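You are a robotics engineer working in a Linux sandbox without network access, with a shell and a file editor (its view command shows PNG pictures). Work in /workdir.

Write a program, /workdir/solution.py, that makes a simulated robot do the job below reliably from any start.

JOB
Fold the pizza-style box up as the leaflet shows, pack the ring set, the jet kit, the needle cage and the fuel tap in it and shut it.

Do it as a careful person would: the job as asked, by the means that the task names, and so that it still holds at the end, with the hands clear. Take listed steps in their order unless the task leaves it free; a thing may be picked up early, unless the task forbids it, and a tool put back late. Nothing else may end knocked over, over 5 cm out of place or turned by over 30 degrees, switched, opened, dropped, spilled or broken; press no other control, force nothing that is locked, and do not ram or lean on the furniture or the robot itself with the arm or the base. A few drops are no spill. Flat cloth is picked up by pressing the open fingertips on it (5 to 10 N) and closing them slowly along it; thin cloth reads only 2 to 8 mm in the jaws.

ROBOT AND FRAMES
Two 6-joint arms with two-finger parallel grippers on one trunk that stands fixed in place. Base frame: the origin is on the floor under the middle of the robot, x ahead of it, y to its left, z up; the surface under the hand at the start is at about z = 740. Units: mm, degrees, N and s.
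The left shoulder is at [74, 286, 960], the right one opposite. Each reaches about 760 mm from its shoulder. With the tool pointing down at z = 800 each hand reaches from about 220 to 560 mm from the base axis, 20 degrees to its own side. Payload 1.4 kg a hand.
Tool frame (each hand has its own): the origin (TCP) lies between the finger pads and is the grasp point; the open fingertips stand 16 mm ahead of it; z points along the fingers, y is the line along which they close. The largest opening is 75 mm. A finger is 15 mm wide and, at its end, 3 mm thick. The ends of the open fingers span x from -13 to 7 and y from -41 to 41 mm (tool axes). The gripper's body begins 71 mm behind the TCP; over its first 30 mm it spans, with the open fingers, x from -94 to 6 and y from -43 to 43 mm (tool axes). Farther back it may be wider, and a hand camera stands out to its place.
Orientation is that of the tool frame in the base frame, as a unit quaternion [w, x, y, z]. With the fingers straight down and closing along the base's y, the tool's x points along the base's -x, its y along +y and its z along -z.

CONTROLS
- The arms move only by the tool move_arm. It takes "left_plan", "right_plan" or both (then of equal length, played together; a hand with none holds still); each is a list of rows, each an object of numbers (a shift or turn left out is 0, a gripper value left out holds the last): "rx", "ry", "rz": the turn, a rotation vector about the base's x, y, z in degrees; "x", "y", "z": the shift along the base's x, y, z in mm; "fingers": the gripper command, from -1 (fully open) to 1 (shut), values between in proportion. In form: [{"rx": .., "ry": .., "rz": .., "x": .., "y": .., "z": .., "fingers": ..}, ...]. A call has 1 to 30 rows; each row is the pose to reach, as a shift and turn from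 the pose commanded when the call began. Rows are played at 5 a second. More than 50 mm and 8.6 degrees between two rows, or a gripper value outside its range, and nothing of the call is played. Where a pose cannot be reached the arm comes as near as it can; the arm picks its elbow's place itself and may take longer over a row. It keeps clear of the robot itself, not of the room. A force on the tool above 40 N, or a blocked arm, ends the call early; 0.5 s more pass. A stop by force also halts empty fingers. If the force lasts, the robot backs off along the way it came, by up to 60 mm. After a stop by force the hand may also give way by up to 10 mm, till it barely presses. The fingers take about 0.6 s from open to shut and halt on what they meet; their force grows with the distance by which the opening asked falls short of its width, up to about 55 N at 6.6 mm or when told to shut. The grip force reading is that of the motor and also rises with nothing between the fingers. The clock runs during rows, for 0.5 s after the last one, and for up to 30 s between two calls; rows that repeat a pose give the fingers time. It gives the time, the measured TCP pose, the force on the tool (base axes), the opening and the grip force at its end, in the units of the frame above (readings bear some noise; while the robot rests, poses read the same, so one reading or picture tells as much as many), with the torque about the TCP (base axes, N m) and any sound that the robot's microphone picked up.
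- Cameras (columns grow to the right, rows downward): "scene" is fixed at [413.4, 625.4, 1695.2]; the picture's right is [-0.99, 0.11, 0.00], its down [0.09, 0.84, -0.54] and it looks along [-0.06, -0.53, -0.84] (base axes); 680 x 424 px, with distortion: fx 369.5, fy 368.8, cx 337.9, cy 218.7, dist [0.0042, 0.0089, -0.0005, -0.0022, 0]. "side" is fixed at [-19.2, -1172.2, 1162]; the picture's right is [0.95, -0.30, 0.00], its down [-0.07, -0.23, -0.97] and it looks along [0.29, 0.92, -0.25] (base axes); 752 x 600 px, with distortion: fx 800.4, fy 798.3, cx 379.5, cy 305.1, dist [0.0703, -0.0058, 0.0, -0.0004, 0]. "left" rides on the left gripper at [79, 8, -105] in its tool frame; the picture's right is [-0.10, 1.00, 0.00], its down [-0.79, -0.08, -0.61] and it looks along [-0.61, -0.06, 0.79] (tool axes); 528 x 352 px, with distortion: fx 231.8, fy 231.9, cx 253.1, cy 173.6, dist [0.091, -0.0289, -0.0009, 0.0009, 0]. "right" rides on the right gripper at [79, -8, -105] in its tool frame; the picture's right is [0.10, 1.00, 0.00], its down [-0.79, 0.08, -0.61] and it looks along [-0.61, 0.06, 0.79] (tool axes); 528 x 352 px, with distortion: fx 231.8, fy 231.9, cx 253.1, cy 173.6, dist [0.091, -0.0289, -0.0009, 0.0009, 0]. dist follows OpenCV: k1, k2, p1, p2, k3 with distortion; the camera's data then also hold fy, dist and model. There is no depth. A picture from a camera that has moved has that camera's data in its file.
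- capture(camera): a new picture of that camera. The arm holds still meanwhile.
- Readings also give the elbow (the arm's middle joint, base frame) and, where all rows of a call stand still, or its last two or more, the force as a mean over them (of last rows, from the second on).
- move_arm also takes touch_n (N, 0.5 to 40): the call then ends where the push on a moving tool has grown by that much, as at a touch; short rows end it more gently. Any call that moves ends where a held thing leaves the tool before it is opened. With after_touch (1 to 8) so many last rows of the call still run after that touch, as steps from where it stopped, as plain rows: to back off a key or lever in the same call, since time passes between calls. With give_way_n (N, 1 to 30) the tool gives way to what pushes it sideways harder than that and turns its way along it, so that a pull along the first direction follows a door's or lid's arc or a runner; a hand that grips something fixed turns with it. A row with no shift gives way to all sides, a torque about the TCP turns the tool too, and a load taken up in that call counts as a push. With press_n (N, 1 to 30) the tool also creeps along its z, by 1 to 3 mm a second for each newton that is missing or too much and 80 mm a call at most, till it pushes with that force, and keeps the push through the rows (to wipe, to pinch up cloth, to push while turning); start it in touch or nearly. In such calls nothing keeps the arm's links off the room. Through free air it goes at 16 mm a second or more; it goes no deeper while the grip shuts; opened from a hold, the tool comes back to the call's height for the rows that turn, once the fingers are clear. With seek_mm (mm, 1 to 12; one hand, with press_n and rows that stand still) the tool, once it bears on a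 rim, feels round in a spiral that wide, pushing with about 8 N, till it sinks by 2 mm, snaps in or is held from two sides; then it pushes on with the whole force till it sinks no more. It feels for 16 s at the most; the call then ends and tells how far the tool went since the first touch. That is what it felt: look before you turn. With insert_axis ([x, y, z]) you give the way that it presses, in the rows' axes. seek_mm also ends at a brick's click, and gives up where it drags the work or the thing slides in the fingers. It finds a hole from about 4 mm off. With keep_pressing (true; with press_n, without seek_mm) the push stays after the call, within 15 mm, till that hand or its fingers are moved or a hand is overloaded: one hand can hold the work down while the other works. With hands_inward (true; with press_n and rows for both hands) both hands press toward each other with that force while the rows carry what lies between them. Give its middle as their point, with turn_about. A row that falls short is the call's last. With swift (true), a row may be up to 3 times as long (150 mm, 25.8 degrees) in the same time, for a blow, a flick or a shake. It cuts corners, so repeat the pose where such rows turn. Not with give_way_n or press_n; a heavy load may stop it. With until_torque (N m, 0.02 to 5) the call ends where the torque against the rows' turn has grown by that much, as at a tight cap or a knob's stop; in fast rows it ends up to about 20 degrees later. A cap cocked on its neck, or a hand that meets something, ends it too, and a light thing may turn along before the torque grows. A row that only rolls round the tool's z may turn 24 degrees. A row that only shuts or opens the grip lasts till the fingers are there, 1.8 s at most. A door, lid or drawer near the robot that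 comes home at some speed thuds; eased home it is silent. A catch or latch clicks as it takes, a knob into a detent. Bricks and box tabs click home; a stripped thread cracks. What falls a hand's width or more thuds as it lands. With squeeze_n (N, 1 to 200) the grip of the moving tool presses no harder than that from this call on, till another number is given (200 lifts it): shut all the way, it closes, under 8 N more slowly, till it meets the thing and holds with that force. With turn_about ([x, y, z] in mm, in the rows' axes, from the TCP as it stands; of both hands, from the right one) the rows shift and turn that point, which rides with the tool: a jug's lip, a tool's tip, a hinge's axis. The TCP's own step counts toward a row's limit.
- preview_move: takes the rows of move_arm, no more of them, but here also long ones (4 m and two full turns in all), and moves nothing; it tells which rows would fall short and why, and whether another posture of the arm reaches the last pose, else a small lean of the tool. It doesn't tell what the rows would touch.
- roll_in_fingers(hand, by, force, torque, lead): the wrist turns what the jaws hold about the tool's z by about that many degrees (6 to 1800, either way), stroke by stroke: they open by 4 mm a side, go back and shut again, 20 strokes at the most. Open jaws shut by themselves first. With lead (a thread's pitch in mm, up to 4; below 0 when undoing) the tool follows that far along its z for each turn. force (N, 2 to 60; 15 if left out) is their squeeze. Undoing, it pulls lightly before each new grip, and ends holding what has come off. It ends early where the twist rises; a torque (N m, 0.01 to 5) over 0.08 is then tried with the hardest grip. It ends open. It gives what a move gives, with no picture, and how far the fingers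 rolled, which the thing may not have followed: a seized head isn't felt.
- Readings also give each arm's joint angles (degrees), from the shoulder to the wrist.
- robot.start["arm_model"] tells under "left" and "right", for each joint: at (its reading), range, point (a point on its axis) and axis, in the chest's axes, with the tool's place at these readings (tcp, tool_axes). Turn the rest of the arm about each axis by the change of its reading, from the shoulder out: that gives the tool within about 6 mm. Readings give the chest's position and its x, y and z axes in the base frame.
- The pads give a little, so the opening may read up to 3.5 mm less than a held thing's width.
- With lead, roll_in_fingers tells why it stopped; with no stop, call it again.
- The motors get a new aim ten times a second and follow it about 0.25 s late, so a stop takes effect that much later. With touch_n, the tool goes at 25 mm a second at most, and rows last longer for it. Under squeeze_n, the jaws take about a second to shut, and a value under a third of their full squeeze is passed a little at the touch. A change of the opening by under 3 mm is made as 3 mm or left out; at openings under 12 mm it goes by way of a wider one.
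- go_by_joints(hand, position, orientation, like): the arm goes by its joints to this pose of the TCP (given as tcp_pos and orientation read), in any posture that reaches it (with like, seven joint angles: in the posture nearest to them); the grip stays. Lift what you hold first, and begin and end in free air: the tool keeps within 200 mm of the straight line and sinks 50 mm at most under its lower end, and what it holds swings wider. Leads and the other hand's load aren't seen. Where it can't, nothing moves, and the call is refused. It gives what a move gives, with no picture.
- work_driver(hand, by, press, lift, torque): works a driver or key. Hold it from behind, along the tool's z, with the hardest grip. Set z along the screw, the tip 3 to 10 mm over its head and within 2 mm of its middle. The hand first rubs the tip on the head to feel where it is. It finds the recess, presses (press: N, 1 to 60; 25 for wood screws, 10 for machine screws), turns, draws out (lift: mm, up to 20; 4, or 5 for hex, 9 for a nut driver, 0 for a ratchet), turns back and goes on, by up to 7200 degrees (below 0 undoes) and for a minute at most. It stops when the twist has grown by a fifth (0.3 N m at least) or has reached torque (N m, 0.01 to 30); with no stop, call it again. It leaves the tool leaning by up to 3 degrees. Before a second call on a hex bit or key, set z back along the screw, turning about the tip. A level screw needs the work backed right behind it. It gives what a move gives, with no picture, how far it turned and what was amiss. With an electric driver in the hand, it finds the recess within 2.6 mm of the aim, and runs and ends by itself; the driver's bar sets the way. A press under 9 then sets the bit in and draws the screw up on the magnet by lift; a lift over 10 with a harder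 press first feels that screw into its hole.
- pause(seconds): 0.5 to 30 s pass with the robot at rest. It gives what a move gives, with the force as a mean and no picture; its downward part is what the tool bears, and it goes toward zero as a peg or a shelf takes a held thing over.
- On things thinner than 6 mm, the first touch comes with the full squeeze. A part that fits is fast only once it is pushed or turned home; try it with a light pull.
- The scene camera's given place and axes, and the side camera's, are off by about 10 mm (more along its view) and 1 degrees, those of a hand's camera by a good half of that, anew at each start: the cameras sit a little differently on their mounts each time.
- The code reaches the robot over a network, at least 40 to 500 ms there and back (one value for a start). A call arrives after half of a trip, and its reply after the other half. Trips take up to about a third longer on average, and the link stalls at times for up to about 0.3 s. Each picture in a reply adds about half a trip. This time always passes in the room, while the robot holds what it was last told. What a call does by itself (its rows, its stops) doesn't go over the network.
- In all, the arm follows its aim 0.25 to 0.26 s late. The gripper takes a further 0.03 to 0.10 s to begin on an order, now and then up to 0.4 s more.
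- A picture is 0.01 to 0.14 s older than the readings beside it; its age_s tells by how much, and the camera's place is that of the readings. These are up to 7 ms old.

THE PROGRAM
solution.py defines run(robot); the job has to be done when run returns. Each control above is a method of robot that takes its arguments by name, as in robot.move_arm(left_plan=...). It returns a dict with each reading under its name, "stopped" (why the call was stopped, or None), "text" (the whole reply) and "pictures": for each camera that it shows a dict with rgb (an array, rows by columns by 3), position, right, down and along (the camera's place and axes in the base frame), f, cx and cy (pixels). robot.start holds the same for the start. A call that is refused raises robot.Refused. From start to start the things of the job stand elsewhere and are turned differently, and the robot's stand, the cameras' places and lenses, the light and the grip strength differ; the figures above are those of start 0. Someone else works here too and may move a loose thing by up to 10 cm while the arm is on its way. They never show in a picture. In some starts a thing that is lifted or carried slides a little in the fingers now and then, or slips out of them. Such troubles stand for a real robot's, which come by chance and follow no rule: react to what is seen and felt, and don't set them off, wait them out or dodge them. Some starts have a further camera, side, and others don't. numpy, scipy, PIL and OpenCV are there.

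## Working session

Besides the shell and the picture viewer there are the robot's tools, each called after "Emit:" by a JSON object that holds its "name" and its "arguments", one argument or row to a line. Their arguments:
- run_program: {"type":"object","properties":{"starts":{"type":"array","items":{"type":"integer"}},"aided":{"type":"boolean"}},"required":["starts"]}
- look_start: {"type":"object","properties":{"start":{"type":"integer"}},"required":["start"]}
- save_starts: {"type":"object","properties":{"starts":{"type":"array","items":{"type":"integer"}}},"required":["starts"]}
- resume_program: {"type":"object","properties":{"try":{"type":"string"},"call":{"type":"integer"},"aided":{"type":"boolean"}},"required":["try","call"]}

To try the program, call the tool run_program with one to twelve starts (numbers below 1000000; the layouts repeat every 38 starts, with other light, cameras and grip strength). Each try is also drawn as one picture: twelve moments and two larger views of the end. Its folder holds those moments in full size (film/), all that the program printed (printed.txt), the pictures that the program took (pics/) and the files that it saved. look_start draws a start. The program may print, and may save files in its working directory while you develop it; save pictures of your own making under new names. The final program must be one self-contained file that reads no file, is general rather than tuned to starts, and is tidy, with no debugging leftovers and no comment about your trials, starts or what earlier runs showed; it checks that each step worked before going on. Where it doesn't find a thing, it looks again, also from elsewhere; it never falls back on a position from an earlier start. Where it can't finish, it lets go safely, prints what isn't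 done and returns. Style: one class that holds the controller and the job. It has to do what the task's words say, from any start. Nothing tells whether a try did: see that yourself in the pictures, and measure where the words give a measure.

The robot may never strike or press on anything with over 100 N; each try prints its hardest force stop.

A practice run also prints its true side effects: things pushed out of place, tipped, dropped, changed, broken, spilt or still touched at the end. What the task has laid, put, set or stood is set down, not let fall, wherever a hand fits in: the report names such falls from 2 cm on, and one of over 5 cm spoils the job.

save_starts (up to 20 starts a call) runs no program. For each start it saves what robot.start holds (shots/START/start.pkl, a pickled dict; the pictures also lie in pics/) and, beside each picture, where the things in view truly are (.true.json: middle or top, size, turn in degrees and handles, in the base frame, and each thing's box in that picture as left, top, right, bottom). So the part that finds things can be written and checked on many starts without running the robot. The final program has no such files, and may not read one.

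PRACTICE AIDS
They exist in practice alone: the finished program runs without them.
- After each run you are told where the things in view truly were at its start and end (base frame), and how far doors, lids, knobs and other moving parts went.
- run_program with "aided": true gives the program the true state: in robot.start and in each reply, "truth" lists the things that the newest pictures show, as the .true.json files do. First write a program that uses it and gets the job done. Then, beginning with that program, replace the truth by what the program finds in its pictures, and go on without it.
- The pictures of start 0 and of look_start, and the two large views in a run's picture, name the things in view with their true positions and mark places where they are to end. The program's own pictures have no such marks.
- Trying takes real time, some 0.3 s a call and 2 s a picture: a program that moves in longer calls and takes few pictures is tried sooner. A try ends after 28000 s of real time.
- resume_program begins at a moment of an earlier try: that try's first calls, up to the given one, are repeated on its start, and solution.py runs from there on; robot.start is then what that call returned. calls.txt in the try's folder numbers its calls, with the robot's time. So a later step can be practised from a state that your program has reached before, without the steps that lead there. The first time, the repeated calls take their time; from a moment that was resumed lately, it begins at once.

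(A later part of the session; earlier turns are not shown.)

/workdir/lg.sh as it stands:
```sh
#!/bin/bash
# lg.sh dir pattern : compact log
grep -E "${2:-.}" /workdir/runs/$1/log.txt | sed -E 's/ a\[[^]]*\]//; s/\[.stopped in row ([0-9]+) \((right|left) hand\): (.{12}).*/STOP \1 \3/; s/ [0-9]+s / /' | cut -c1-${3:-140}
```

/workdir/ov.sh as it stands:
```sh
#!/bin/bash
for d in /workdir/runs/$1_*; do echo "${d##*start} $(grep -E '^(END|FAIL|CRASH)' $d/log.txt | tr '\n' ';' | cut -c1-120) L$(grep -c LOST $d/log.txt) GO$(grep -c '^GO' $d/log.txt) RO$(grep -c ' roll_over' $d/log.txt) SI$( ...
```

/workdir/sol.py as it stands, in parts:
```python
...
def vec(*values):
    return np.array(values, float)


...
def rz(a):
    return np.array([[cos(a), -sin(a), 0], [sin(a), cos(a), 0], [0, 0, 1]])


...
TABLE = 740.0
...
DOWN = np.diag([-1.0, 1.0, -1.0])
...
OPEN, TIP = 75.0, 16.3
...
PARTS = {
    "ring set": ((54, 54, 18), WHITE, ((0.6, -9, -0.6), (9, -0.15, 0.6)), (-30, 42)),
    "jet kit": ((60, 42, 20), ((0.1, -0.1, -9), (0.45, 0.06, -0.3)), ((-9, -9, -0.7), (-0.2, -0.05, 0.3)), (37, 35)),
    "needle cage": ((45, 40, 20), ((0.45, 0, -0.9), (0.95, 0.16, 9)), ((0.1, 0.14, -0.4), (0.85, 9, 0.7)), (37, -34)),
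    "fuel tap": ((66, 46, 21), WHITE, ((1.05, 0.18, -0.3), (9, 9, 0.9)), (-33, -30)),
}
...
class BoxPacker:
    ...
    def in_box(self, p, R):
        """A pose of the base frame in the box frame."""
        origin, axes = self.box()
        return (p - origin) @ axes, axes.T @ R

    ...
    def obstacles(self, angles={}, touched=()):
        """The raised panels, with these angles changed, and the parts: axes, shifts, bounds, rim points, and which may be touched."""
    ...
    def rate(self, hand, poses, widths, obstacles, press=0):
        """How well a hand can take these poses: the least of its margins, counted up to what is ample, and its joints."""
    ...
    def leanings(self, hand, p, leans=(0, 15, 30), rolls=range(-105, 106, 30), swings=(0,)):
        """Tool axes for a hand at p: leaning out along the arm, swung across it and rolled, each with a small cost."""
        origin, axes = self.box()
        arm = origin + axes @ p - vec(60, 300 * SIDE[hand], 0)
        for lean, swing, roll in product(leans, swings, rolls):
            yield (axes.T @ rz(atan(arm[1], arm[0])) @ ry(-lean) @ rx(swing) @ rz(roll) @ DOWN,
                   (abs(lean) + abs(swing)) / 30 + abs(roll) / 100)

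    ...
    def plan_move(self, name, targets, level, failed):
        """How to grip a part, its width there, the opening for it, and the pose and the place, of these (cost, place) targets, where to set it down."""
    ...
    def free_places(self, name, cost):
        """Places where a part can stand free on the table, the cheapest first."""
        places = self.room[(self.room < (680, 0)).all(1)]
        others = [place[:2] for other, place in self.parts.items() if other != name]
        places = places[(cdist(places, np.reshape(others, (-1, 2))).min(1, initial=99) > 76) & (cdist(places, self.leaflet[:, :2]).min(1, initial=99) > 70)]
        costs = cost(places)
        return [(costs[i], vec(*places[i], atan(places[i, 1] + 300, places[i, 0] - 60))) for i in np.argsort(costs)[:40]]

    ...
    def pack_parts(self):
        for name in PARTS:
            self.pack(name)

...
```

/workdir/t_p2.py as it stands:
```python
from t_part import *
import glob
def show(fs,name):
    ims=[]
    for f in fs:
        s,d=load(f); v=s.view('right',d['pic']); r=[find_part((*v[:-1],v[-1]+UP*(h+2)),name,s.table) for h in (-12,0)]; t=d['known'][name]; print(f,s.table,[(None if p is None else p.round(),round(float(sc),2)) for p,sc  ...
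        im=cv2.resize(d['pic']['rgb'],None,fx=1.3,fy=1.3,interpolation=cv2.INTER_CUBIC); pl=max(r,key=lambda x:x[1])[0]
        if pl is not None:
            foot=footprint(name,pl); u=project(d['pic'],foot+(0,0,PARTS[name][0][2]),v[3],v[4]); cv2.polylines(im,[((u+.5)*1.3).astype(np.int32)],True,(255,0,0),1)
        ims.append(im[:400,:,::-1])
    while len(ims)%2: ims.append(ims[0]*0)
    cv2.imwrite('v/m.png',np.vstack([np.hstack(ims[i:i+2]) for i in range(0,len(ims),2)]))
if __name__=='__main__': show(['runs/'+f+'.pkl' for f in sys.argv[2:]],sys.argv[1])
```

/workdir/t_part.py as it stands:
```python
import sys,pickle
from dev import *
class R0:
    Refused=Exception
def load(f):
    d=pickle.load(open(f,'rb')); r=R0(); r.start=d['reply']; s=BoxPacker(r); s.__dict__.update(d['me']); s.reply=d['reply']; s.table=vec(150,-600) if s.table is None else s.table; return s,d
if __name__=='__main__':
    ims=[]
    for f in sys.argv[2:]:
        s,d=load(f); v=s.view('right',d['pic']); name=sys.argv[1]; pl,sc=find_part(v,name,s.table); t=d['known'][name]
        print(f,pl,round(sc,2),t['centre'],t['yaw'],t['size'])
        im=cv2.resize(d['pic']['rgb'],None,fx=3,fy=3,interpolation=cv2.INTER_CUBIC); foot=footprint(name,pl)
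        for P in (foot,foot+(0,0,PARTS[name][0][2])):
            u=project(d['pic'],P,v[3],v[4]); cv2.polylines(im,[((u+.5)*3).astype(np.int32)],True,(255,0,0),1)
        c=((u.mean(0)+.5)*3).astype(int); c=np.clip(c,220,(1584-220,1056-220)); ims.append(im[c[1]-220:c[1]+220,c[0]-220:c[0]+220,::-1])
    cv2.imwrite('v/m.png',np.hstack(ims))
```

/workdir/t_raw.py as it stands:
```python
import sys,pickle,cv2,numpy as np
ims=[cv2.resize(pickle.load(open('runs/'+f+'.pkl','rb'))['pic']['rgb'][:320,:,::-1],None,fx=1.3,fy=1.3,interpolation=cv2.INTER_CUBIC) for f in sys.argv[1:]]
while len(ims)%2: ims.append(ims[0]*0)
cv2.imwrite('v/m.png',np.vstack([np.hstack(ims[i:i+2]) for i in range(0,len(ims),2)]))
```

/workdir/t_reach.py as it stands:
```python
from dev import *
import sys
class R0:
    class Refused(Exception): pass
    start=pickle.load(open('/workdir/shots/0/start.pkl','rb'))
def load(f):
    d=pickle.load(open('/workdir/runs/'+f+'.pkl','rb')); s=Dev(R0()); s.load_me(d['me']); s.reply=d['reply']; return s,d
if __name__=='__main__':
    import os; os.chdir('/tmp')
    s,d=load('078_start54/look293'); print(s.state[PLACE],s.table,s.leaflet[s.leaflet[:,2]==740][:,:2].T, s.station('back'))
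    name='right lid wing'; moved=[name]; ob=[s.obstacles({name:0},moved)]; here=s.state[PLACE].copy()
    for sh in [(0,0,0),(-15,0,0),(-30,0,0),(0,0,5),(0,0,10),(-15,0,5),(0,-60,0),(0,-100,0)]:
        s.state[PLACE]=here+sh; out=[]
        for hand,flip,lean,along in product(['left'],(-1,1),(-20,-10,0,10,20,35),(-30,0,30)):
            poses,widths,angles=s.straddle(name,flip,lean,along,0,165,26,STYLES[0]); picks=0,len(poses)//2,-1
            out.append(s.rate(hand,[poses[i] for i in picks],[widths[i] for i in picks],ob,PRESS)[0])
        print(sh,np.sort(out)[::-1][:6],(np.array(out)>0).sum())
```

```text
truly, at the start (base frame, mm): pizza-style box middle [491.0, 259.0, 741.0], turned 25.0 degrees; ring set middle [432.0, -230.0, 749.0], turned 70.0 degrees; pizza-style box inside top [490.0, 261.0, 743.0], turned 25.0 degrees; jet kit middle [654.0, -24.0, 750.0], turned -87.0 degrees; needle cage middle [405.0, -73.0, 750.0], turned 97.0 degrees; fuel tap middle [551.0, -5.0, 750.0], turned -23.0 degrees; pizza-style box left side middle [390.0, 212.0, 741.0], turned to 0.0 degrees (shut 90.0, open 0.0); pizza-style box left front ear middle [440.0, 106.0, 741.0], turned to -0.0 degrees (shut 90.0, open 0.0); pizza-style box left back ear middle [341.0, 317.0, 741.0], turned to 0.0 degrees (shut 90.0, open 0.0); pizza-style box front wall middle [540.0, 154.0, 741.0], turned to -0.0 degrees (shut 90.0, open 0.0); pizza-style box inner wall middle [564.0, 104.0, 741.0], turned to 0.0 degrees (shut 90.0, open 0.0); pizza-style box wall top middle [552.0, 129.0, 741.0], turned to -0.0 degrees (shut 90.0, open 0.0); pizza-style box back wall middle [441.0, 364.0, 741.0], turned to -0.0 degrees (shut 90.0, open 0.0); pizza-style box left lid wing middle [301.0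, 425.0, 741.0], turned to 0.0 degrees (shut 90.0, open 0.0); pizza-style box right side middle [591.0, 307.0, 741.0], turned to 0.0 degrees (shut 90.0, open 0.0); pizza-style box lid middle [394.0, 465.0, 741.0], turned to -0.0 degrees (shut 90.0, open 0.0)
truly, at the end (base frame, mm): pizza-style box middle [395.0, 16.0, 741.0], turned -7.0 degrees; ring set middle [369.0, 60.0, 752.0], turned 83.0 degrees; pizza-style box inside top [395.0, 18.0, 743.0], turned -7.0 degrees; jet kit middle [436.0, 47.0, 753.0], turned -98.0 degrees; needle cage middle [425.0, -25.0, 753.0], turned 83.0 degrees; fuel tap middle [358.0, -15.0, 753.0], turned 82.0 degrees; pizza-style box left back ear middle [347.0, 111.0, 766.0], turned to 89.4 degrees (shut 90.0, open 0.0); pizza-style box wall top middle [383.0, -72.0, 791.0], turned to 89.7 degrees (shut 90.0, open 0.0); pizza-style box back wall middle [406.0, 108.0, 766.0], turned to 87.3 degrees (shut 90.0, open 0.0); pizza-style box front wall middle [383.0, -75.0, 766.0], turned to 89.4 degrees (shut 90.0, open 0.0); pizza-style box left front ear middle [326.0, -64.0, 766.0], turned to 89.6 degrees (shut 90.0, open 0.0); pizza-style box inner wall middle [384.0, -68.0, 766.0], turned to 89.4 degrees (shut 90.0, open 0.0); pizza-style box lid flap middle [384.0, -63.0, 774.0], turned to 87.9 degrees (shut 90.0, open 0.0); pizza-style box right front ear middle [440.0, -79.0, 766.0], turned to 89.6 degrees (shut 90.0, open 0.0); pizza-style box right back ear middle [465.0, 96.0, 766.0], turned to 89.4 degrees (shut 90.0, open 0.0); pizza-style box left lid wing middle [313.0, 30.0, 773.0], turned to 87.9 degrees (shut 90.0, open 0.0)
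truly, parts that move: pizza-style box left side turns from 90 (shut) to 0 (open) degrees: 0 at the start, 0 to 137.5 on the way, 89.2 at the end; pizza-style box left front ear turns from 90 (shut) to 0 (open) degrees: -0 at the start, -6.1 to 141.9 on the way, 89.6 at the end; pizza-style box left back ear turns from 90 (shut) to 0 (open) degrees: 0 at the start, -6.1 to 165.1 on the way, 89.4 at the end; pizza-style box front wall turns from 90 (shut) to 0 (open) degrees: -0 at the start, -0.2 to 92 on the way, 89.4 at the end; pizza-style box inner wall turns from 90 (shut) to 0 (open) degrees: 0 at the start, -0.1 to 124.3 on the way, 89.4 at the end; pizza-style box wall top turns from 90 (shut) to 0 (open) degrees: -0 at the start, -0.1 to 92.2 on the way, 89.7 at the end; pizza-style box back wall turns from 90 (shut) to 0 (open) degrees: -0 at the start, -1 to 90.6 on the way, 87.3 at the end; pizza-style box left lid wing turns from 90 (shut) to 0 (open) degrees: 0 at the start, 0 to 164.8 on the way, 87.9 at the end

start 79: the program ran to its end; ended at 925 s after 427 calls; force stops 1, the hardest at 40 N; side effects: none; picture: runs/084_start79/film.png
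truly, at the start (base frame, mm): pizza-style box middle [387.0, 59.0, 741.0], turned 18.0 degrees; ring set middle [549.0, -201.0, 749.0], turned 53.0 degrees; pizza-style box inside top [386.0, 60.0, 743.0], turned 18.0 degrees; jet kit middle [442.0, -275.0, 750.0], turned -79.0 degrees; needle cage middle [357.0, -241.0, 750.0], turned -58.0 degrees; fuel tap middle [695.0, -167.0, 750.0], turned 169.0 degrees; pizza-style box left side middle [281.0, 24.0, 741.0], turned to 0.0 degrees (shut 90.0, open 0.0); pizza-style box left back ear middle [245.0, 135.0, 741.0], turned to 0.0 degrees (shut 90.0, open 0.0); pizza-style box left front ear middle [317.0, -87.0, 741.0], turned to -0.0 degrees (shut 90.0, open 0.0); pizza-style box back wall middle [351.0, 169.0, 741.0], turned to -0.0 degrees (shut 90.0, open 0.0); pizza-style box inner wall middle [440.0, -104.0, 741.0], turned to -0.0 degrees (shut 90.0, open 0.0); pizza-style box front wall middle [423.0, -52.0, 741.0], turned to -0.0 degrees (shut 90.0, open 0.0); pizza-style box wall top middle [431.0, -78.0, 741.0], turned to -0.0 degrees (shut 90.0, open 0.0); pizza-style box left lid wing middle [219.0, 247.0, 741.0], turned to 0.0 degrees (shut 90.0, open 0.0); pizza-style box right side middle [492.0, 93.0, 741.0], turned to -0.0 degrees (shut 90.0, open 0.0); pizza-style box lid middle [316.0, 275.0, 741.0], turned to -0.0 degrees (shut 90.0, open 0.0)
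truly, at the end (base frame, mm): pizza-style box middle [385.0, 16.0, 741.0], turned -7.0 degrees; ring set middle [361.0, 63.0, 752.0], turned 84.0 degrees; jet kit middle [426.0, 44.0, 753.0], turned 83.0 degrees; needle cage middle [420.0, -21.0, 753.0], turned 84.0 degrees; fuel tap middle [348.0, -11.0, 753.0], turned -97.0 degrees; pizza-style box left back ear middle [336.0, 111.0, 766.0], turned to 89.4 degrees (shut 90.0, open 0.0); pizza-style box back wall middle [395.0, 109.0, 766.0], turned to 87.4 degrees (shut 90.0, open 0.0); pizza-style box wall top middle [374.0, -72.0, 791.0], turned to 88.5 degrees (shut 90.0, open 0.0); pizza-style box front wall middle [374.0, -75.0, 766.0], turned to 89.4 degrees (shut 90.0, open 0.0); pizza-style box left front ear middle [317.0, -65.0, 766.0], turned to 89.6 degrees (shut 90.0, open 0.0); pizza-style box inner wall middle [375.0, -68.0, 767.0], turned to 90.6 degrees (shut 90.0, open 0.0); pizza-style box lid flap middle [375.0, -63.0, 773.0], turned to 87.6 degrees (shut 90.0, open 0.0); pizza-style box right front ear middle [432.0, -78.0, 766.0], turned to 89.6 degrees (shut 90.0, open 0.0); pizza-style box right back ear middle [453.0, 98.0, 766.0], turned to 89.4 degrees (shut 90.0, open 0.0); pizza-style box left lid wing middle [303.0, 29.0, 773.0], turned to 88.9 degrees (shut 90.0, open 0.0); pizza-style box left side middle [298.0, 26.0, 766.0], turned to 89.6 degrees (shut 90.0, open 0.0)
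truly, parts that move: pizza-style box left side turns from 90 (shut) to 0 (open) degrees: 0 at the start, 0 to 136.8 on the way, 89.6 at the end; pizza-style box left back ear turns from 90 (shut) to 0 (open) degrees: 0 at the start, -4.4 to 165.6 on the way, 89.4 at the end; pizza-style box left front ear turns from 90 (shut) to 0 (open) degrees: -0 at the start, -4.4 to 142.3 on the way, 89.6 at the end; pizza-style box back wall turns from 90 (shut) to 0 (open) degrees: -0 at the start, -1.6 to 90.5 on the way, 87.4 at the end; pizza-style box inner wall turns from 90 (shut) to 0 (open) degrees: -0 at the start, -0.1 to 124.8 on the way, 90.6 at the end; pizza-style box front wall turns from 90 (shut) to 0 (open) degrees: -0 at the start, -0.2 to 91 on the way, 89.4 at the end; pizza-style box wall top turns from 90 (shut) to 0 (open) degrees: -0 at the start, -0.1 to 91.9 on the way, 88.5 at the end; pizza-style box left lid wing turns from 90 (shut) to 0 (open) degrees: 0 at the start, 0 to 166 on the way, 88.9 at the end

start 97: the program ran to its end; ended at 1025 s after 497 calls; force stops 0; side effects: none; picture: runs/084_start97/film.png
truly, at the start (base frame, mm): pizza-style box middle [453.0, 88.0, 741.0], turned 12.0 degrees; ring set middle [415.0, -310.0, 749.0], turned -178.0 degrees; pizza-style box inside top [453.0, 89.0, 743.0], turned 12.0 degrees; jet kit middle [517.0, -365.0, 750.0], turned -152.0 degrees; needle cage middle [547.0, -222.0, 750.0], turned -173.0 degrees; fuel tap middle [711.0, -259.0, 750.0], turned -169.0 degrees; pizza-style box left side middle [345.0, 64.0, 741.0], turned to 0.0 degrees (shut 90.0, open 0.0); pizza-style box left back ear middle [320.0, 177.0, 741.0], turned to 0.0 degrees (shut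 90.0, open 0.0); pizza-style box left front ear middle [370.0, -51.0, 741.0], turned to -0.0 degrees (shut 90.0, open 0.0); pizza-style box back wall middle [428.0, 201.0, 741.0], turned to -0.0 degrees (shut 90.0, open 0.0); pizza-style box front wall middle [478.0, -26.0, 741.0], turned to -0.0 degrees (shut 90.0, open 0.0); pizza-style box wall top middle [484.0, -53.0, 741.0], turned to -0.0 degrees (shut 90.0, open 0.0); pizza-style box left lid wing middle [305.0, 291.0, 741.0], turned to 0.0 degrees (shut 90.0, open 0.0); pizza-style box inner wall middle [490.0, -80.0, 741.0], turned to 0.0 degrees (shut 90.0, open 0.0); pizza-style box right side middle [562.0, 112.0, 741.0], turned to 0.0 degrees (shut 90.0, open 0.0); pizza-style box lid middle [404.0, 310.0, 741.0], turned to 0.0 degrees (shut 90.0, open 0.0)
truly, at the end (base frame, mm): pizza-style box middle [410.0, 0.0, 741.0], turned -10.0 degrees; ring set middle [389.0, 43.0, 752.0], turned 169.0 degrees; pizza-style box inside top [410.0, 2.0, 743.0], turned -10.0 degrees; jet kit middle [453.0, 24.0, 753.0], turned -101.0 degrees; needle cage middle [442.0, -47.0, 753.0], turned -101.0 degrees; fuel tap middle [372.0, -32.0, 753.0], turned -98.0 degrees; pizza-style box left lid wing middle [343.0, 94.0, 862.0], turned to 87.4 degrees (shut 90.0, open 0.0); pizza-style box lid middle [428.0, 98.0, 864.0], turned to 52.9 degrees (shut 90.0, open 0.0); pizza-style box left back ear middle [368.0, 98.0, 766.0], turned to 88.4 degrees (shut 90.0, open 0.0); pizza-style box wall top middle [394.0, -87.0, 791.0], turned to 87.4 degrees (shut 90.0, open 0.0); pizza-style box front wall middle [394.0, -90.0, 766.0], turned to 89.4 degrees (shut 90.0, open 0.0); pizza-style box lid flap middle [420.0,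 57.0, 945.0], turned to 81.3 degrees (shut 90.0, open 0.0); pizza-style box back wall middle [429.0, 105.0, 761.0], turned to 51.8 degrees (shut 90.0, open 0.0); pizza-style box inner wall middle [395.0, -83.0, 767.0], turned to 91.7 degrees (shut 90.0, open 0.0); pizza-style box right front ear middle [450.0, -97.0, 766.0], turned to 89.6 degrees (shut 90.0, open 0.0); pizza-style box right lid wing middle [506.0, 65.0, 862.0], turned to 88.5 degrees (shut 90.0, open 0.0)
truly, parts that move: pizza-style box left side turns from 90 (shut) to 0 (open) degrees: 0 at the start, 0 to 137.5 on the way, 89.5 at the end; pizza-style box left back ear turns from 90 (shut) to 0 (open) degrees: 0 at the start, -5.7 to 164.6 on the way, 88.4 at the end; pizza-style box left front ear turns from 90 (shut) to 0 (open) degrees: -0 at the start, -5.8 to 142.5 on the way, 89.6 at the end; pizza-style box back wall turns from 90 (shut) to 0 (open) degrees: -0 at the start, -1 to 90.6 on the way, 51.8 at the end; pizza-style box front wall turns from 90 (shut) to 0 (open) degrees: -0 at the start, -0.2 to 91.2 on the way, 89.4 at the end; pizza-style box wall top turns from 90 (shut) to 0 (open) degrees: -0 at the start, -0.1 to 91.8 on the way, 87.4 at the end; pizza-style box left lid wing turns from 90 (shut) to 0 (open) degrees: 0 at the start, 0 to 165.4 on the way, 87.4 at the end; pizza-style box inner wall turns from 90 (shut) to 0 (open) degrees: 0 at the start, -0.3 to 123.1 on the way, 91.7 at the end

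start 130: the program ran to its end; ended at 71 s after 53 calls; force stops 0; side effects: none; picture: runs/084_start130/film.png
truly, at the start (base frame, mm): pizza-style box middle [309.0, 118.0, 741.0], turned 40.0 degrees; ring set middle [272.0, -141.0, 749.0], turned 168.0 degrees; pizza-style box inside top [308.0, 119.0, 743.0], turned 40.0 degrees; jet kit middle [284.0, -355.0, 750.0], turned 127.0 degrees; needle cage middle [275.0, -236.0, 750.0], turned 4.0 degrees; fuel tap middle [474.0, -296.0, 750.0], turned -39.0 degrees; pizza-style box left front ear middle [298.0, -43.0, 741.0], turned to -0.0 degrees (shut 90.0, open 0.0); pizza-style box left side middle [223.0, 47.0, 741.0], turned to 0.0 degrees (shut 90.0, open 0.0); pizza-style box front wall middle [383.0, 28.0, 741.0], turned to -0.0 degrees (shut 90.0, open 0.0); pizza-style box wall top middle [401.0, 7.0, 741.0], turned to -0.0 degrees (shut 90.0, open 0.0); pizza-style box inner wall middle [418.0, -14.0, 741.0], turned to -0.0 degrees (shut 90.0, open 0.0); pizza-style box left back ear middle [150.0, 136.0, 741.0], turned to 0.0 degrees (shut 90.0, open 0.0); pizza-style box back wall middle [235.0, 207.0, 741.0], turned to -0.0 degrees (shut 90.0, open 0.0); pizza-style box right front ear middle [469.0, 98.0, 741.0], turned to -0.0 degrees (shut 90.0, open 0.0); pizza-style box right side middle [394.0, 189.0, 741.0], turned to -0.0 degrees (shut 90.0, open 0.0); pizza-style box right back ear middle [321.0, 278.0, 741.0], turned to 0.0 degrees (shut 90.0, open 0.0)
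truly, at the end (base frame, mm): pizza-style box middle [309.0, 118.0, 741.0], turned 40.0 degrees; ring set middle [272.0, -141.0, 749.0], turned 168.0 degrees; pizza-style box inside top [308.0, 119.0, 743.0], turned 40.0 degrees; jet kit middle [204.0, -318.0, 750.0], turned 129.0 degrees; needle cage middle [275.0, -236.0, 750.0], turned 4.0 degrees; fuel tap middle [474.0, -296.0, 750.0], turned -39.0 degrees; pizza-style box right lid wing middle [240.0, 360.0, 741.0], turned to 0.0 degrees (shut 90.0, open 0.0); pizza-style box right back ear middle [321.0, 278.0, 741.0], turned to 0.0 degrees (shut 90.0, open 0.0); pizza-style box lid middle [164.0, 293.0, 741.0], turned to -0.0 degrees (shut 90.0, open 0.0); pizza-style box back wall middle [235.0, 207.0, 741.0], turned to -0.0 degrees (shut 90.0, open 0.0); pizza-style box lid flap middle [96.0, 375.0, 741.0], turned to -0.0 degrees (shut 90.0, open 0.0); pizza-style box right side middle [394.0, 189.0, 741.0], turned to -0.0 degrees (shut 90.0, open 0.0); pizza-style box left lid wing middle [84.0, 231.0, 741.0], turned to 0.0 degrees (shut 90.0, open 0.0); pizza-style box left back ear middle [150.0, 136.0, 741.0], turned to 0.0 degrees (shut 90.0, open 0.0); leaflet middle [610.0, 239.0, 873.0], turned -85.0 degrees; pizza-style box right front ear middle [469.0, 98.0, 741.0], turned to -0.0 degrees (shut 90.0, open 0.0)
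truly, parts that move: pizza-style box left front ear turns from 90 (shut) to 0 (open) degrees: -0 at the start, -0 to -0 on the way, -0 at the end; pizza-style box left side turns from 90 (shut) to 0 (open) degrees: 0 at the start, 0 to 0 on the way, 0 at the end; pizza-style box front wall turns from 90 (shut) to 0 (open) degrees: -0 at the start, -0 to -0 on the way, -0 at the end; pizza-style box wall top turns from 90 (shut) to 0 (open) degrees: -0 at the start, -0 to -0 on the way, -0 at the end; pizza-style box inner wall turns from 90 (shut) to 0 (open) degrees: -0 at the start, -0 to -0 on the way, -0 at the end; pizza-style box left back ear turns from 90 (shut) to 0 (open) degrees: 0 at the start, 0 to 0 on the way, 0 at the end; pizza-style box back wall turns from 90 (shut) to 0 (open) degrees: -0 at the start, -0 to -0 on the way, -0 at the end; pizza-style box right front ear turns from 90 (shut) to 0 (open) degrees: -0 at the start, -0 to -0 on the way, -0 at the end
```

```bash
cd /workdir; ./ov.sh 084
```

```text
123 FAIL shut shut the lid;END ok; L1 GO21 RO15 SI20 SH5 WT=88 BW=87 LID=93 FL=87 
130 FAIL clear_way find the jet kit;FAIL clear_way find the jet kit;END FAIL clear_way; L0 GO0 RO0 SI20 SH0 
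70 END ok; L0 GO19 RO13 SI17 SH2 WT=91 BW=87 LID=92 FL=88 
79 END ok; L0 GO22 RO17 SI20 SH2 WT=88 BW=87 LID=92 FL=88 
83 END ok; L0 GO20 RO15 SI12 SH2 WT=89 BW=87 LID=92 FL=88 
84 END ok; L0 GO20 RO17 SI18 SH2 WT=89 BW=90 LID=92 FL=88 
87 END ok; L0 GO20 RO11 SI14 SH2 WT=87 BW=87 LID=92 FL=88 
88 END ok; L0 GO20 RO9 SI17 SH2 WT=89 BW=90 LID=92 FL=88 
89 END ok; L0 GO19 RO15 SI22 SH2 WT=89 BW=90 LID=92 FL=88 
93 END ok; L0 GO20 RO35 SI35 SH2 WT=90 BW=87 LID=92 FL=88 
96 END ok; L0 GO19 RO15 SI20 SH2 WT=89 BW=90 LID=92 FL=88 
97 FAIL shut shut the lid;FAIL shut shut the lid;END FAIL shut; L1 GO23 RO13 SI17 SH7 WT=87 BW=52 LID=53 FL=81 
```

```bash
cd /workdir; for s in 97 123; do n=$(grep -n "MARK pack_parts" runs/084_start$s/log.txt | cut -d: -f1); ./lg.sh 084_start$s . 135 | tail -n +$n | grep -v -E "travel|get_behind|choose" | sed -E 's/(ring|jet |need|fuel)\[[^]]*\] ?//g' | head -$([ $s = 97 ] && echo 24 || echo 26); done;  ./lg.sh 084_start130 "sight|MARK" 100 | head -12
```

```text
MARK pack_parts call 409 19:54:08 [403. 14. -7.] LS=89 RS=90 LFE=90 RFE=90 LBE=90 RBE=88 FW=89 WT=90 IW=90 BW=31 LW=87 RW=89 FL=65
413 look r 0.67 d [2. -1. 1.] boxerr [-5. -3. -1.] |
414 lower_lid r:[-2 -108 46] e[-2 2 0] F[-4 -1 3] w0/43 D9 |
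415 lower_lid l:[0 74 125] e[0 3 4] F[-2 2 -3] w0/46 D11 | RBE=90 BW=90 LID=25
416 lower_lid l:[1 75 78] e[1 3 8] F[-2 2 -1] w74/0 D8 | LID=64
417 lower_lid r:[-2 -115 77] e[-2 2 1] F[-6 -2 0] w0/43 D5 |
418 tuck_flap r:[-1 -84 77] e[-1 5 0] F[-7 -6 0] w0/44 D15 | 405 12 -8 LID=61 FL=94
419 tuck_flap r:[-1 -75 78] e[-2 10 1] F[-5 -4 0] w0/43 D14 | FL=106
420 tuck_flap l:[1 71 70] e[1 2 6] F[-5 5 14] w75/2 D51 | LID=72 FL=117
421 tuck_flap r:[1 -129 101] e[1 -2 1] F[5 3 -1] w0/43 D7 | LID=86 FL=106
422 tuck_flap l:[1 70 58] e[1 2 3] F[-7 5 13] w75/1 D45 |
423 tuck_flap r:[-2 -74 95] e[-2 1 0] F[-7 -4 1] w0/44 D5 |
424 tuck_flap r:[-2 -78 76] e[-2 -3 8] F[-2 -2 26] w0/43 D80 | FL=110
425 unclamp l:[-3 207 188] e[-3 3 3] F[-2 -1 -3] w75/0 D12 | FL=116
426 tuck_flap r:[3 -137 130] e[3 -2 1] F[5 2 -1] w0/43 D9 | LID=50 FL=82
428 look r 0.75 d [-1. 4. -1.] BW~53(49) LID~45(50) FL~70(82) |
432 look r 0.60 d [1. -0. -0.] BW~53(49) LID~44(50) |
433 lower_lid r:[-2 -110 45] e[-2 0 -2] F[0 -1 2] w0/46 D8 | RBE=88
434 lower_lid l:[-1 79 121] e[-1 3 9] F[-2 2 -1] w0/46 D9 | 405 9 -8 need[438 -34 753 -99
435 lower_lid l:[4 69 84] e[4 -2 15] F[-3 0 0] w75/0 D9 | BW=84 LID=68
436 lower_lid r:[-2 -117 76] e[-2 0 0] F[-7 -3 1] w0/46 D4 |
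437 unclamp l:[-2 209 200] e[-2 1 1] F[-11 -3 -3] w75/0 D7 | LID=53
439 look r 0.70 d [-1. 3. 0.] FL~77(82) |
443 look r 0.62 d [3. -0. -0.] boxerr [-5. -3. -1.] |
MARK pack_parts call 398 19:55:38 [370. 13. -8.] LS=89 RS=89 LFE=90 RFE=90 LBE=90 RBE=87 FW=89 WT=89 IW=91 BW=32 LID=2 LW=87 RW=91 FL=6
402 look r 0.62 d [1. 1. 1.] boxerr [12. -3. 0.] |
403 lower_lid r:[3 -109 50] e[3 0 4] F[-5 -3 3] w0/41 D9 |
404 lower_lid l:[1 74 125] e[1 3 4] F[-1 2 -2] w0/41 D10 | 369 11 -7 BW=90 LID=21
405 lower_lid l:[0 74 76] e[0 2 6] F[-4 1 2] w75/0 D11 | RBE=90 L
406 lower_lid r:[0 -115 79] e[0 1 2] F[-6 -3 1] w0/41 D5 |
407 tuck_flap r:[0 -84 78] e[0 5 1] F[-5 -5 1] w0/41 D15 | FL=92
408 tuck_flap r:[0 -75 81] e[0 10 5] F[-6 -6 1] w0/41 D13 | FL=105
409 tuck_flap l:[1 72 68] e[1 3 5] F[-5 4 12] w75/0 D43 | LID=70 FL=119
410 tuck_flap r:[2 -127 102] e[2 0 2] F[5 3 -2] w0/41 D7 | 367 14 -7 need[401 -27 753 -98 0
411 tuck_flap l:[-1 74 50] e[-1 7 -5] F[-7 4 11] w75/0 D31 | LBE=91
412 tuck_flap r:[-1 -72 95] e[-1 3 0] F[-6 -4 0] w0/41 D5 |
413 tuck_flap r:[-1 -81 61] e[-1 -5 -7] F[1 2 18] w0/41 D58 |
414 unclamp l:[-1 205 186] e[-1 1 1] F[-1 -1 -3] w75/0 D12 |
415 tuck_flap r:[0 -133 133] e[0 3 5] F[5 2 -1] w0/41 D7 |
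417 look r 0.67 d [-1. -10. 5.] boxerr [17. 9. -1.] FL~19(88) |
421 look r 0.54 d [8. 6. -2.] boxerr [8. 3. -2.] FL~18(88) |
422 lower_lid r:[-4 -110 47] e[-4 0 0] F[2 -2 3] w0/41 D8 |
423 lower_lid l:[-1 74 115] e[-1 -2 2] F[0 1 -3] w0/41 D10 | 368 16 -7 LBE=89
424 lower_lid l:[1 71 69] e[1 -1 0] F[1 1 -3] w75/0 D16 |
425 lower_lid r:[-1 -115 78] e[-1 2 1] F[-5 -3 1] w0/40 D4 |
426 tuck_flap r:[-1 -82 83] e[-1 7 6] F[-6 -4 1] w0/41 D9 |
427 tuck_flap r:[11 -68 83] e[10 18 10] F[-5 -4 1] w0/41 D8 |
428 tuck_flap l:[-3 79 49] e[-3 10 -14] F[-5 3 7] w75/1 D22 | LID=94
429 tuck_flap r:[3 -128 101] e[3 -1 1] F[6 4 -2] w0/41 D8 |
430 tuck_flap l:[-3 77 50] e[-3 9 -5] F[-8 5 11] w75/0 D30 | LBE=91 BW=90 LID=92 FL=91
MARK survey call 6 19:29:02 [309. 118. 40.]
sight jet kit 0.42 [205. -319. 127.] 6
sight jet kit 0.25 [200. -316. 130.] 0
sight jet kit 0.0 None 0
sight jet kit 0.0 None 0
sight jet kit 0.0 None 0
sight jet kit 0.0 None 0
sight jet kit 0.0 None 0
sight jet kit 0.0 None 0
sight jet kit 0.0 None 0
sight jet kit 0.0 None 0
sight jet kit 0.38 [202. -317. 127.] 6
```

```bash
cd /workdir; ls runs/084_start130/look0[01]*.pkl | tr '\n' ' '; python3 t_p2.py "jet kit" 084_start130/look008 084_start130/look010 084_start130/look012 084_start130/look014; cp v/m.png v/m1.png; python3 t_raw.py 084_start123/look417 084_start123/look421 084_start79/$(basename $(ls runs/084_start79/look*.jpg | tail -1) .jpg) 084_start84/$(basename $(ls runs/084_start84/look*.jpg | tail -1) .jpg)
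```

```text
runs/084_start130/look002.pkl runs/084_start130/look003.pkl runs/084_start130/look005.pkl runs/084_start130/look006.pkl runs/084_start130/look008.pkl runs/084_start130/look010.pkl runs/084_start130/look012.pkl runs/084_start130/look014.pkl runs/084_start130/look016.pkl runs/084_start130/look018.pkl runs/084_start130/look008.pkl [ 180. -485.] [(array([ 204., -311.,  132.]), 0.34), (array([ 205., -317.,  127.]), 0.4)] [207.0, -319.0, 750.0] 129.0
runs/084_start130/look010.pkl [ 180. -485.] [(array([ 197., -329.,   40.]), 0.23), (array([ 200., -316.,  130.]), 0.25)] [204.0, -318.0, 750.0] 129.0
runs/084_start130/look012.pkl [ 180. -485.] [(None, 0.0), (None, 0.0)] [204.0, -318.0, 750.0] 129.0
runs/084_start130/look014.pkl [ 180. -485.] [(None, 0.0), (None, 0.0)] [204.0, -318.0, 750.0] 129.0
```

View /workdir/v/m1.png

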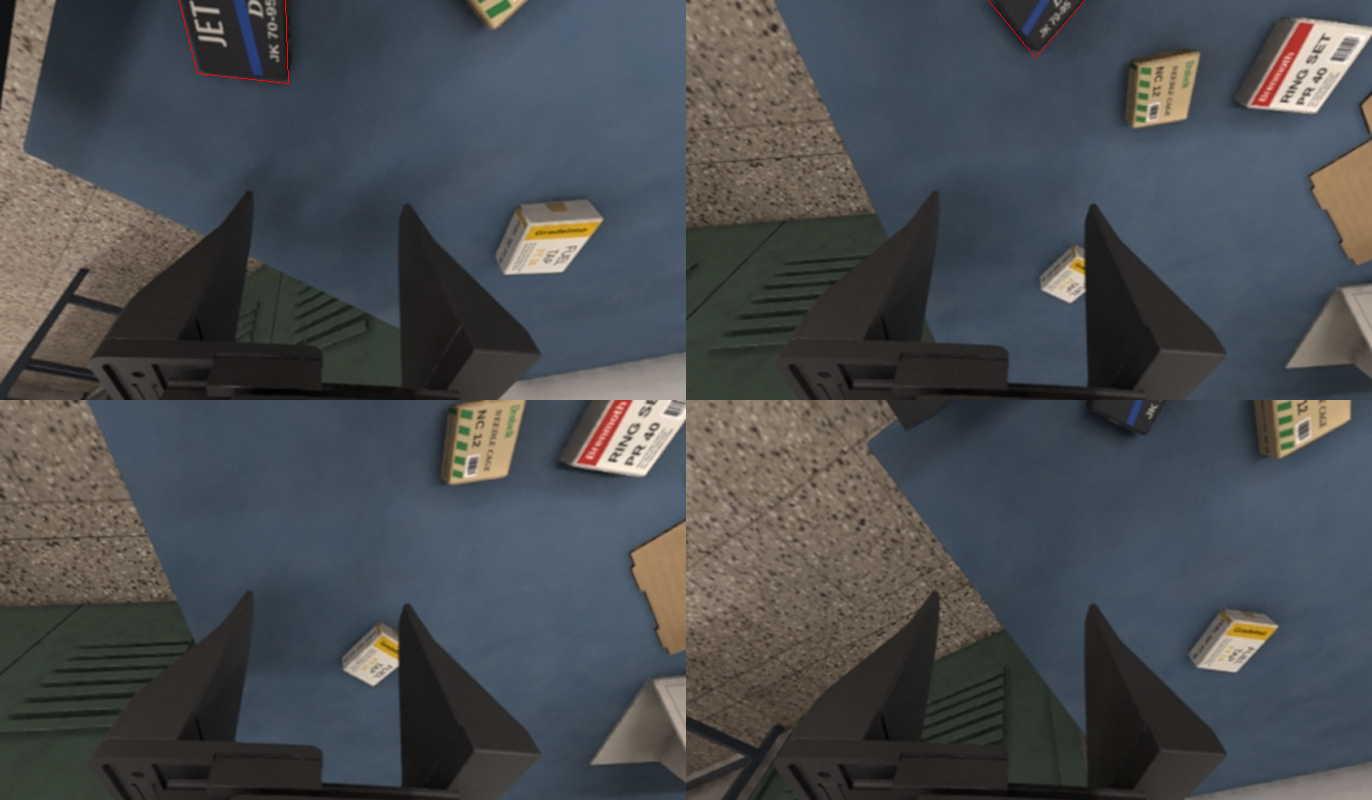

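View /workdir/v/m.png

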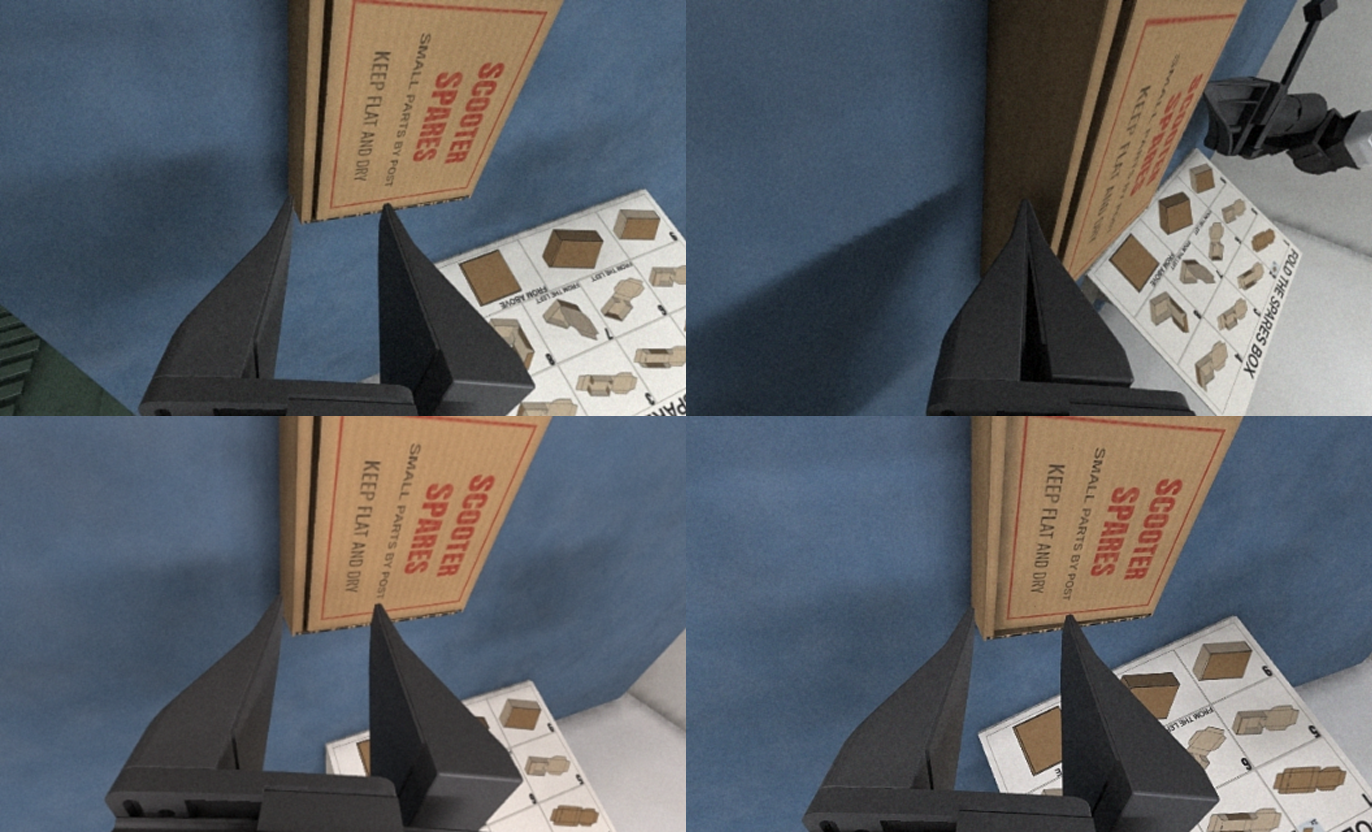

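```bash
cd /workdir; cat > t_slot.py <<'E'
from dev import *
import glob,sys
E={k:[] for k in PARTS}
for f in sorted(sum((glob.glob(f'runs/{n}_*/pack_parts.pkl') for n in sys.argv[1:]),[])):
    t=pickle.load(open(f,'rb'))[2]; b=t['pizza-style box']
    for k in PARTS:
        v=(vec(*t[k]['centre'][:2])-b['centre'][:2])@rz(b['yaw'])[:2,:2]; E[k].append([*v,(t[k]['yaw']-b['yaw']+45)%90-45])
for k,v in E.items():
    v=np.array(v); print(k,PARTS[k][3],len(v),'mean',v.mean(0),'sd',v.std(0),'min',v.min(0),'max',v.max(0))
E
python3 t_slot.py 078 079 084; cat > /tmp/t.py <<'E'
from t_reach import *
import os; os.chdir('/tmp')
s,d=load('084_start130/look010'); name='jet kit'
cost=lambda places: np.linalg.norm(places - s.state[:2] - (0, -260), axis=1) / 30
for xy in ((204,-318),(204,-250),(204,-400),(204,-150),(215,-300),(230,-300),(204,-30)):
    ob=[s.obstacles()]; out=[]
    for far in (145,200,260):
        spot=s.in_box(vec(*xy,TABLE),DOWN)[0]; out.append(sum(s.rate("right",[(spot-R[:,2]*far,R)],OPEN,ob)[0]>4 for R,c in s.leanings("right",spot,range(-30,51,10),range(-90,91,30))))
    g=[]
    for yaw in (0,30,60,90,129,150):
        s.parts[name]=vec(*xy,yaw); p=s.plan_move(name,s.free_places(name,cost)[:3],0,[]); g.append(p and p[0])
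    print(xy,out,g)
E
python3 - < /tmp/t.py
```

```text
ring set (-30, 42) 31 mean [-29.8  42.   -0.2] sd [1.5 3.1 0.9] min [-33.   33.9  -2. ] max [-24.6  53.1   2. ]
jet kit (37, 35) 31 mean [37.7 34.4 -0.4] sd [1.6 3.1 0.9] min [34.5 28.6 -2. ] max [40.9 42.1  3. ]
needle cage (37, -34) 31 mean [ 37.4 -34.8  -0.2] sd [1.5 2.  0.8] min [ 34.7 -39.2  -2. ] max [ 39.7 -30.7   1. ]
fuel tap (-33, -30) 31 mean [-33.6 -31.5  -0.2] sd [1.  3.  1.1] min [-35.9 -41.2  -3. ] max [-31.9 -24.6   2. ]
(204, -318) [np.int64(20), np.int64(17), np.int64(3)] [(0, -30, 0), (0, -20, 0), (-24, -20, 0), (270, -30, 0), (192, -20, 0), (180, -30, 0)]
(204, -250) [np.int64(21), np.int64(18), np.int64(3)] [(12, -30, 0), (0, -20, 0), (-24, -20, 0), (282, -30, 0), (270, -20, 0), (246, -20, 0)]
(204, -400) [np.int64(25), np.int64(23), np.int64(8)] [(0, -20, 0), (0, -10, 0), (270, -20, 0), (270, -20, 0), (192, -20, 0), (180, -20, 0)]
(204, -150) [np.int64(25), np.int64(18), np.int64(16)] [(0, -20, 0), (0, -20, 0), (-24, -20, 0), (270, -20, 0), (204, -10, 0), (180, -10, 0)]
(215, -300) [np.int64(24), np.int64(21), np.int64(4)] [(0, -20, 0), (0, -20, 0), (270, -20, 0), (270, -20, 0), (180, -20, 0), (180, -20, 0)]
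(230, -300) [np.int64(25), np.int64(22), np.int64(8)] [(-12, -20, 0), (0, -10, 0), (0, -10, 0), (0, 10, 0), (180, -10, 0), (180, -20, 0)]
(204, -30) [np.int64(20), np.int64(30), np.int64(24)] [(0, -20, 0), (0, -20, 0), (270, -20, 0), (270, -20, 0), (204, -10, 0), (180, -20, 0)]
```

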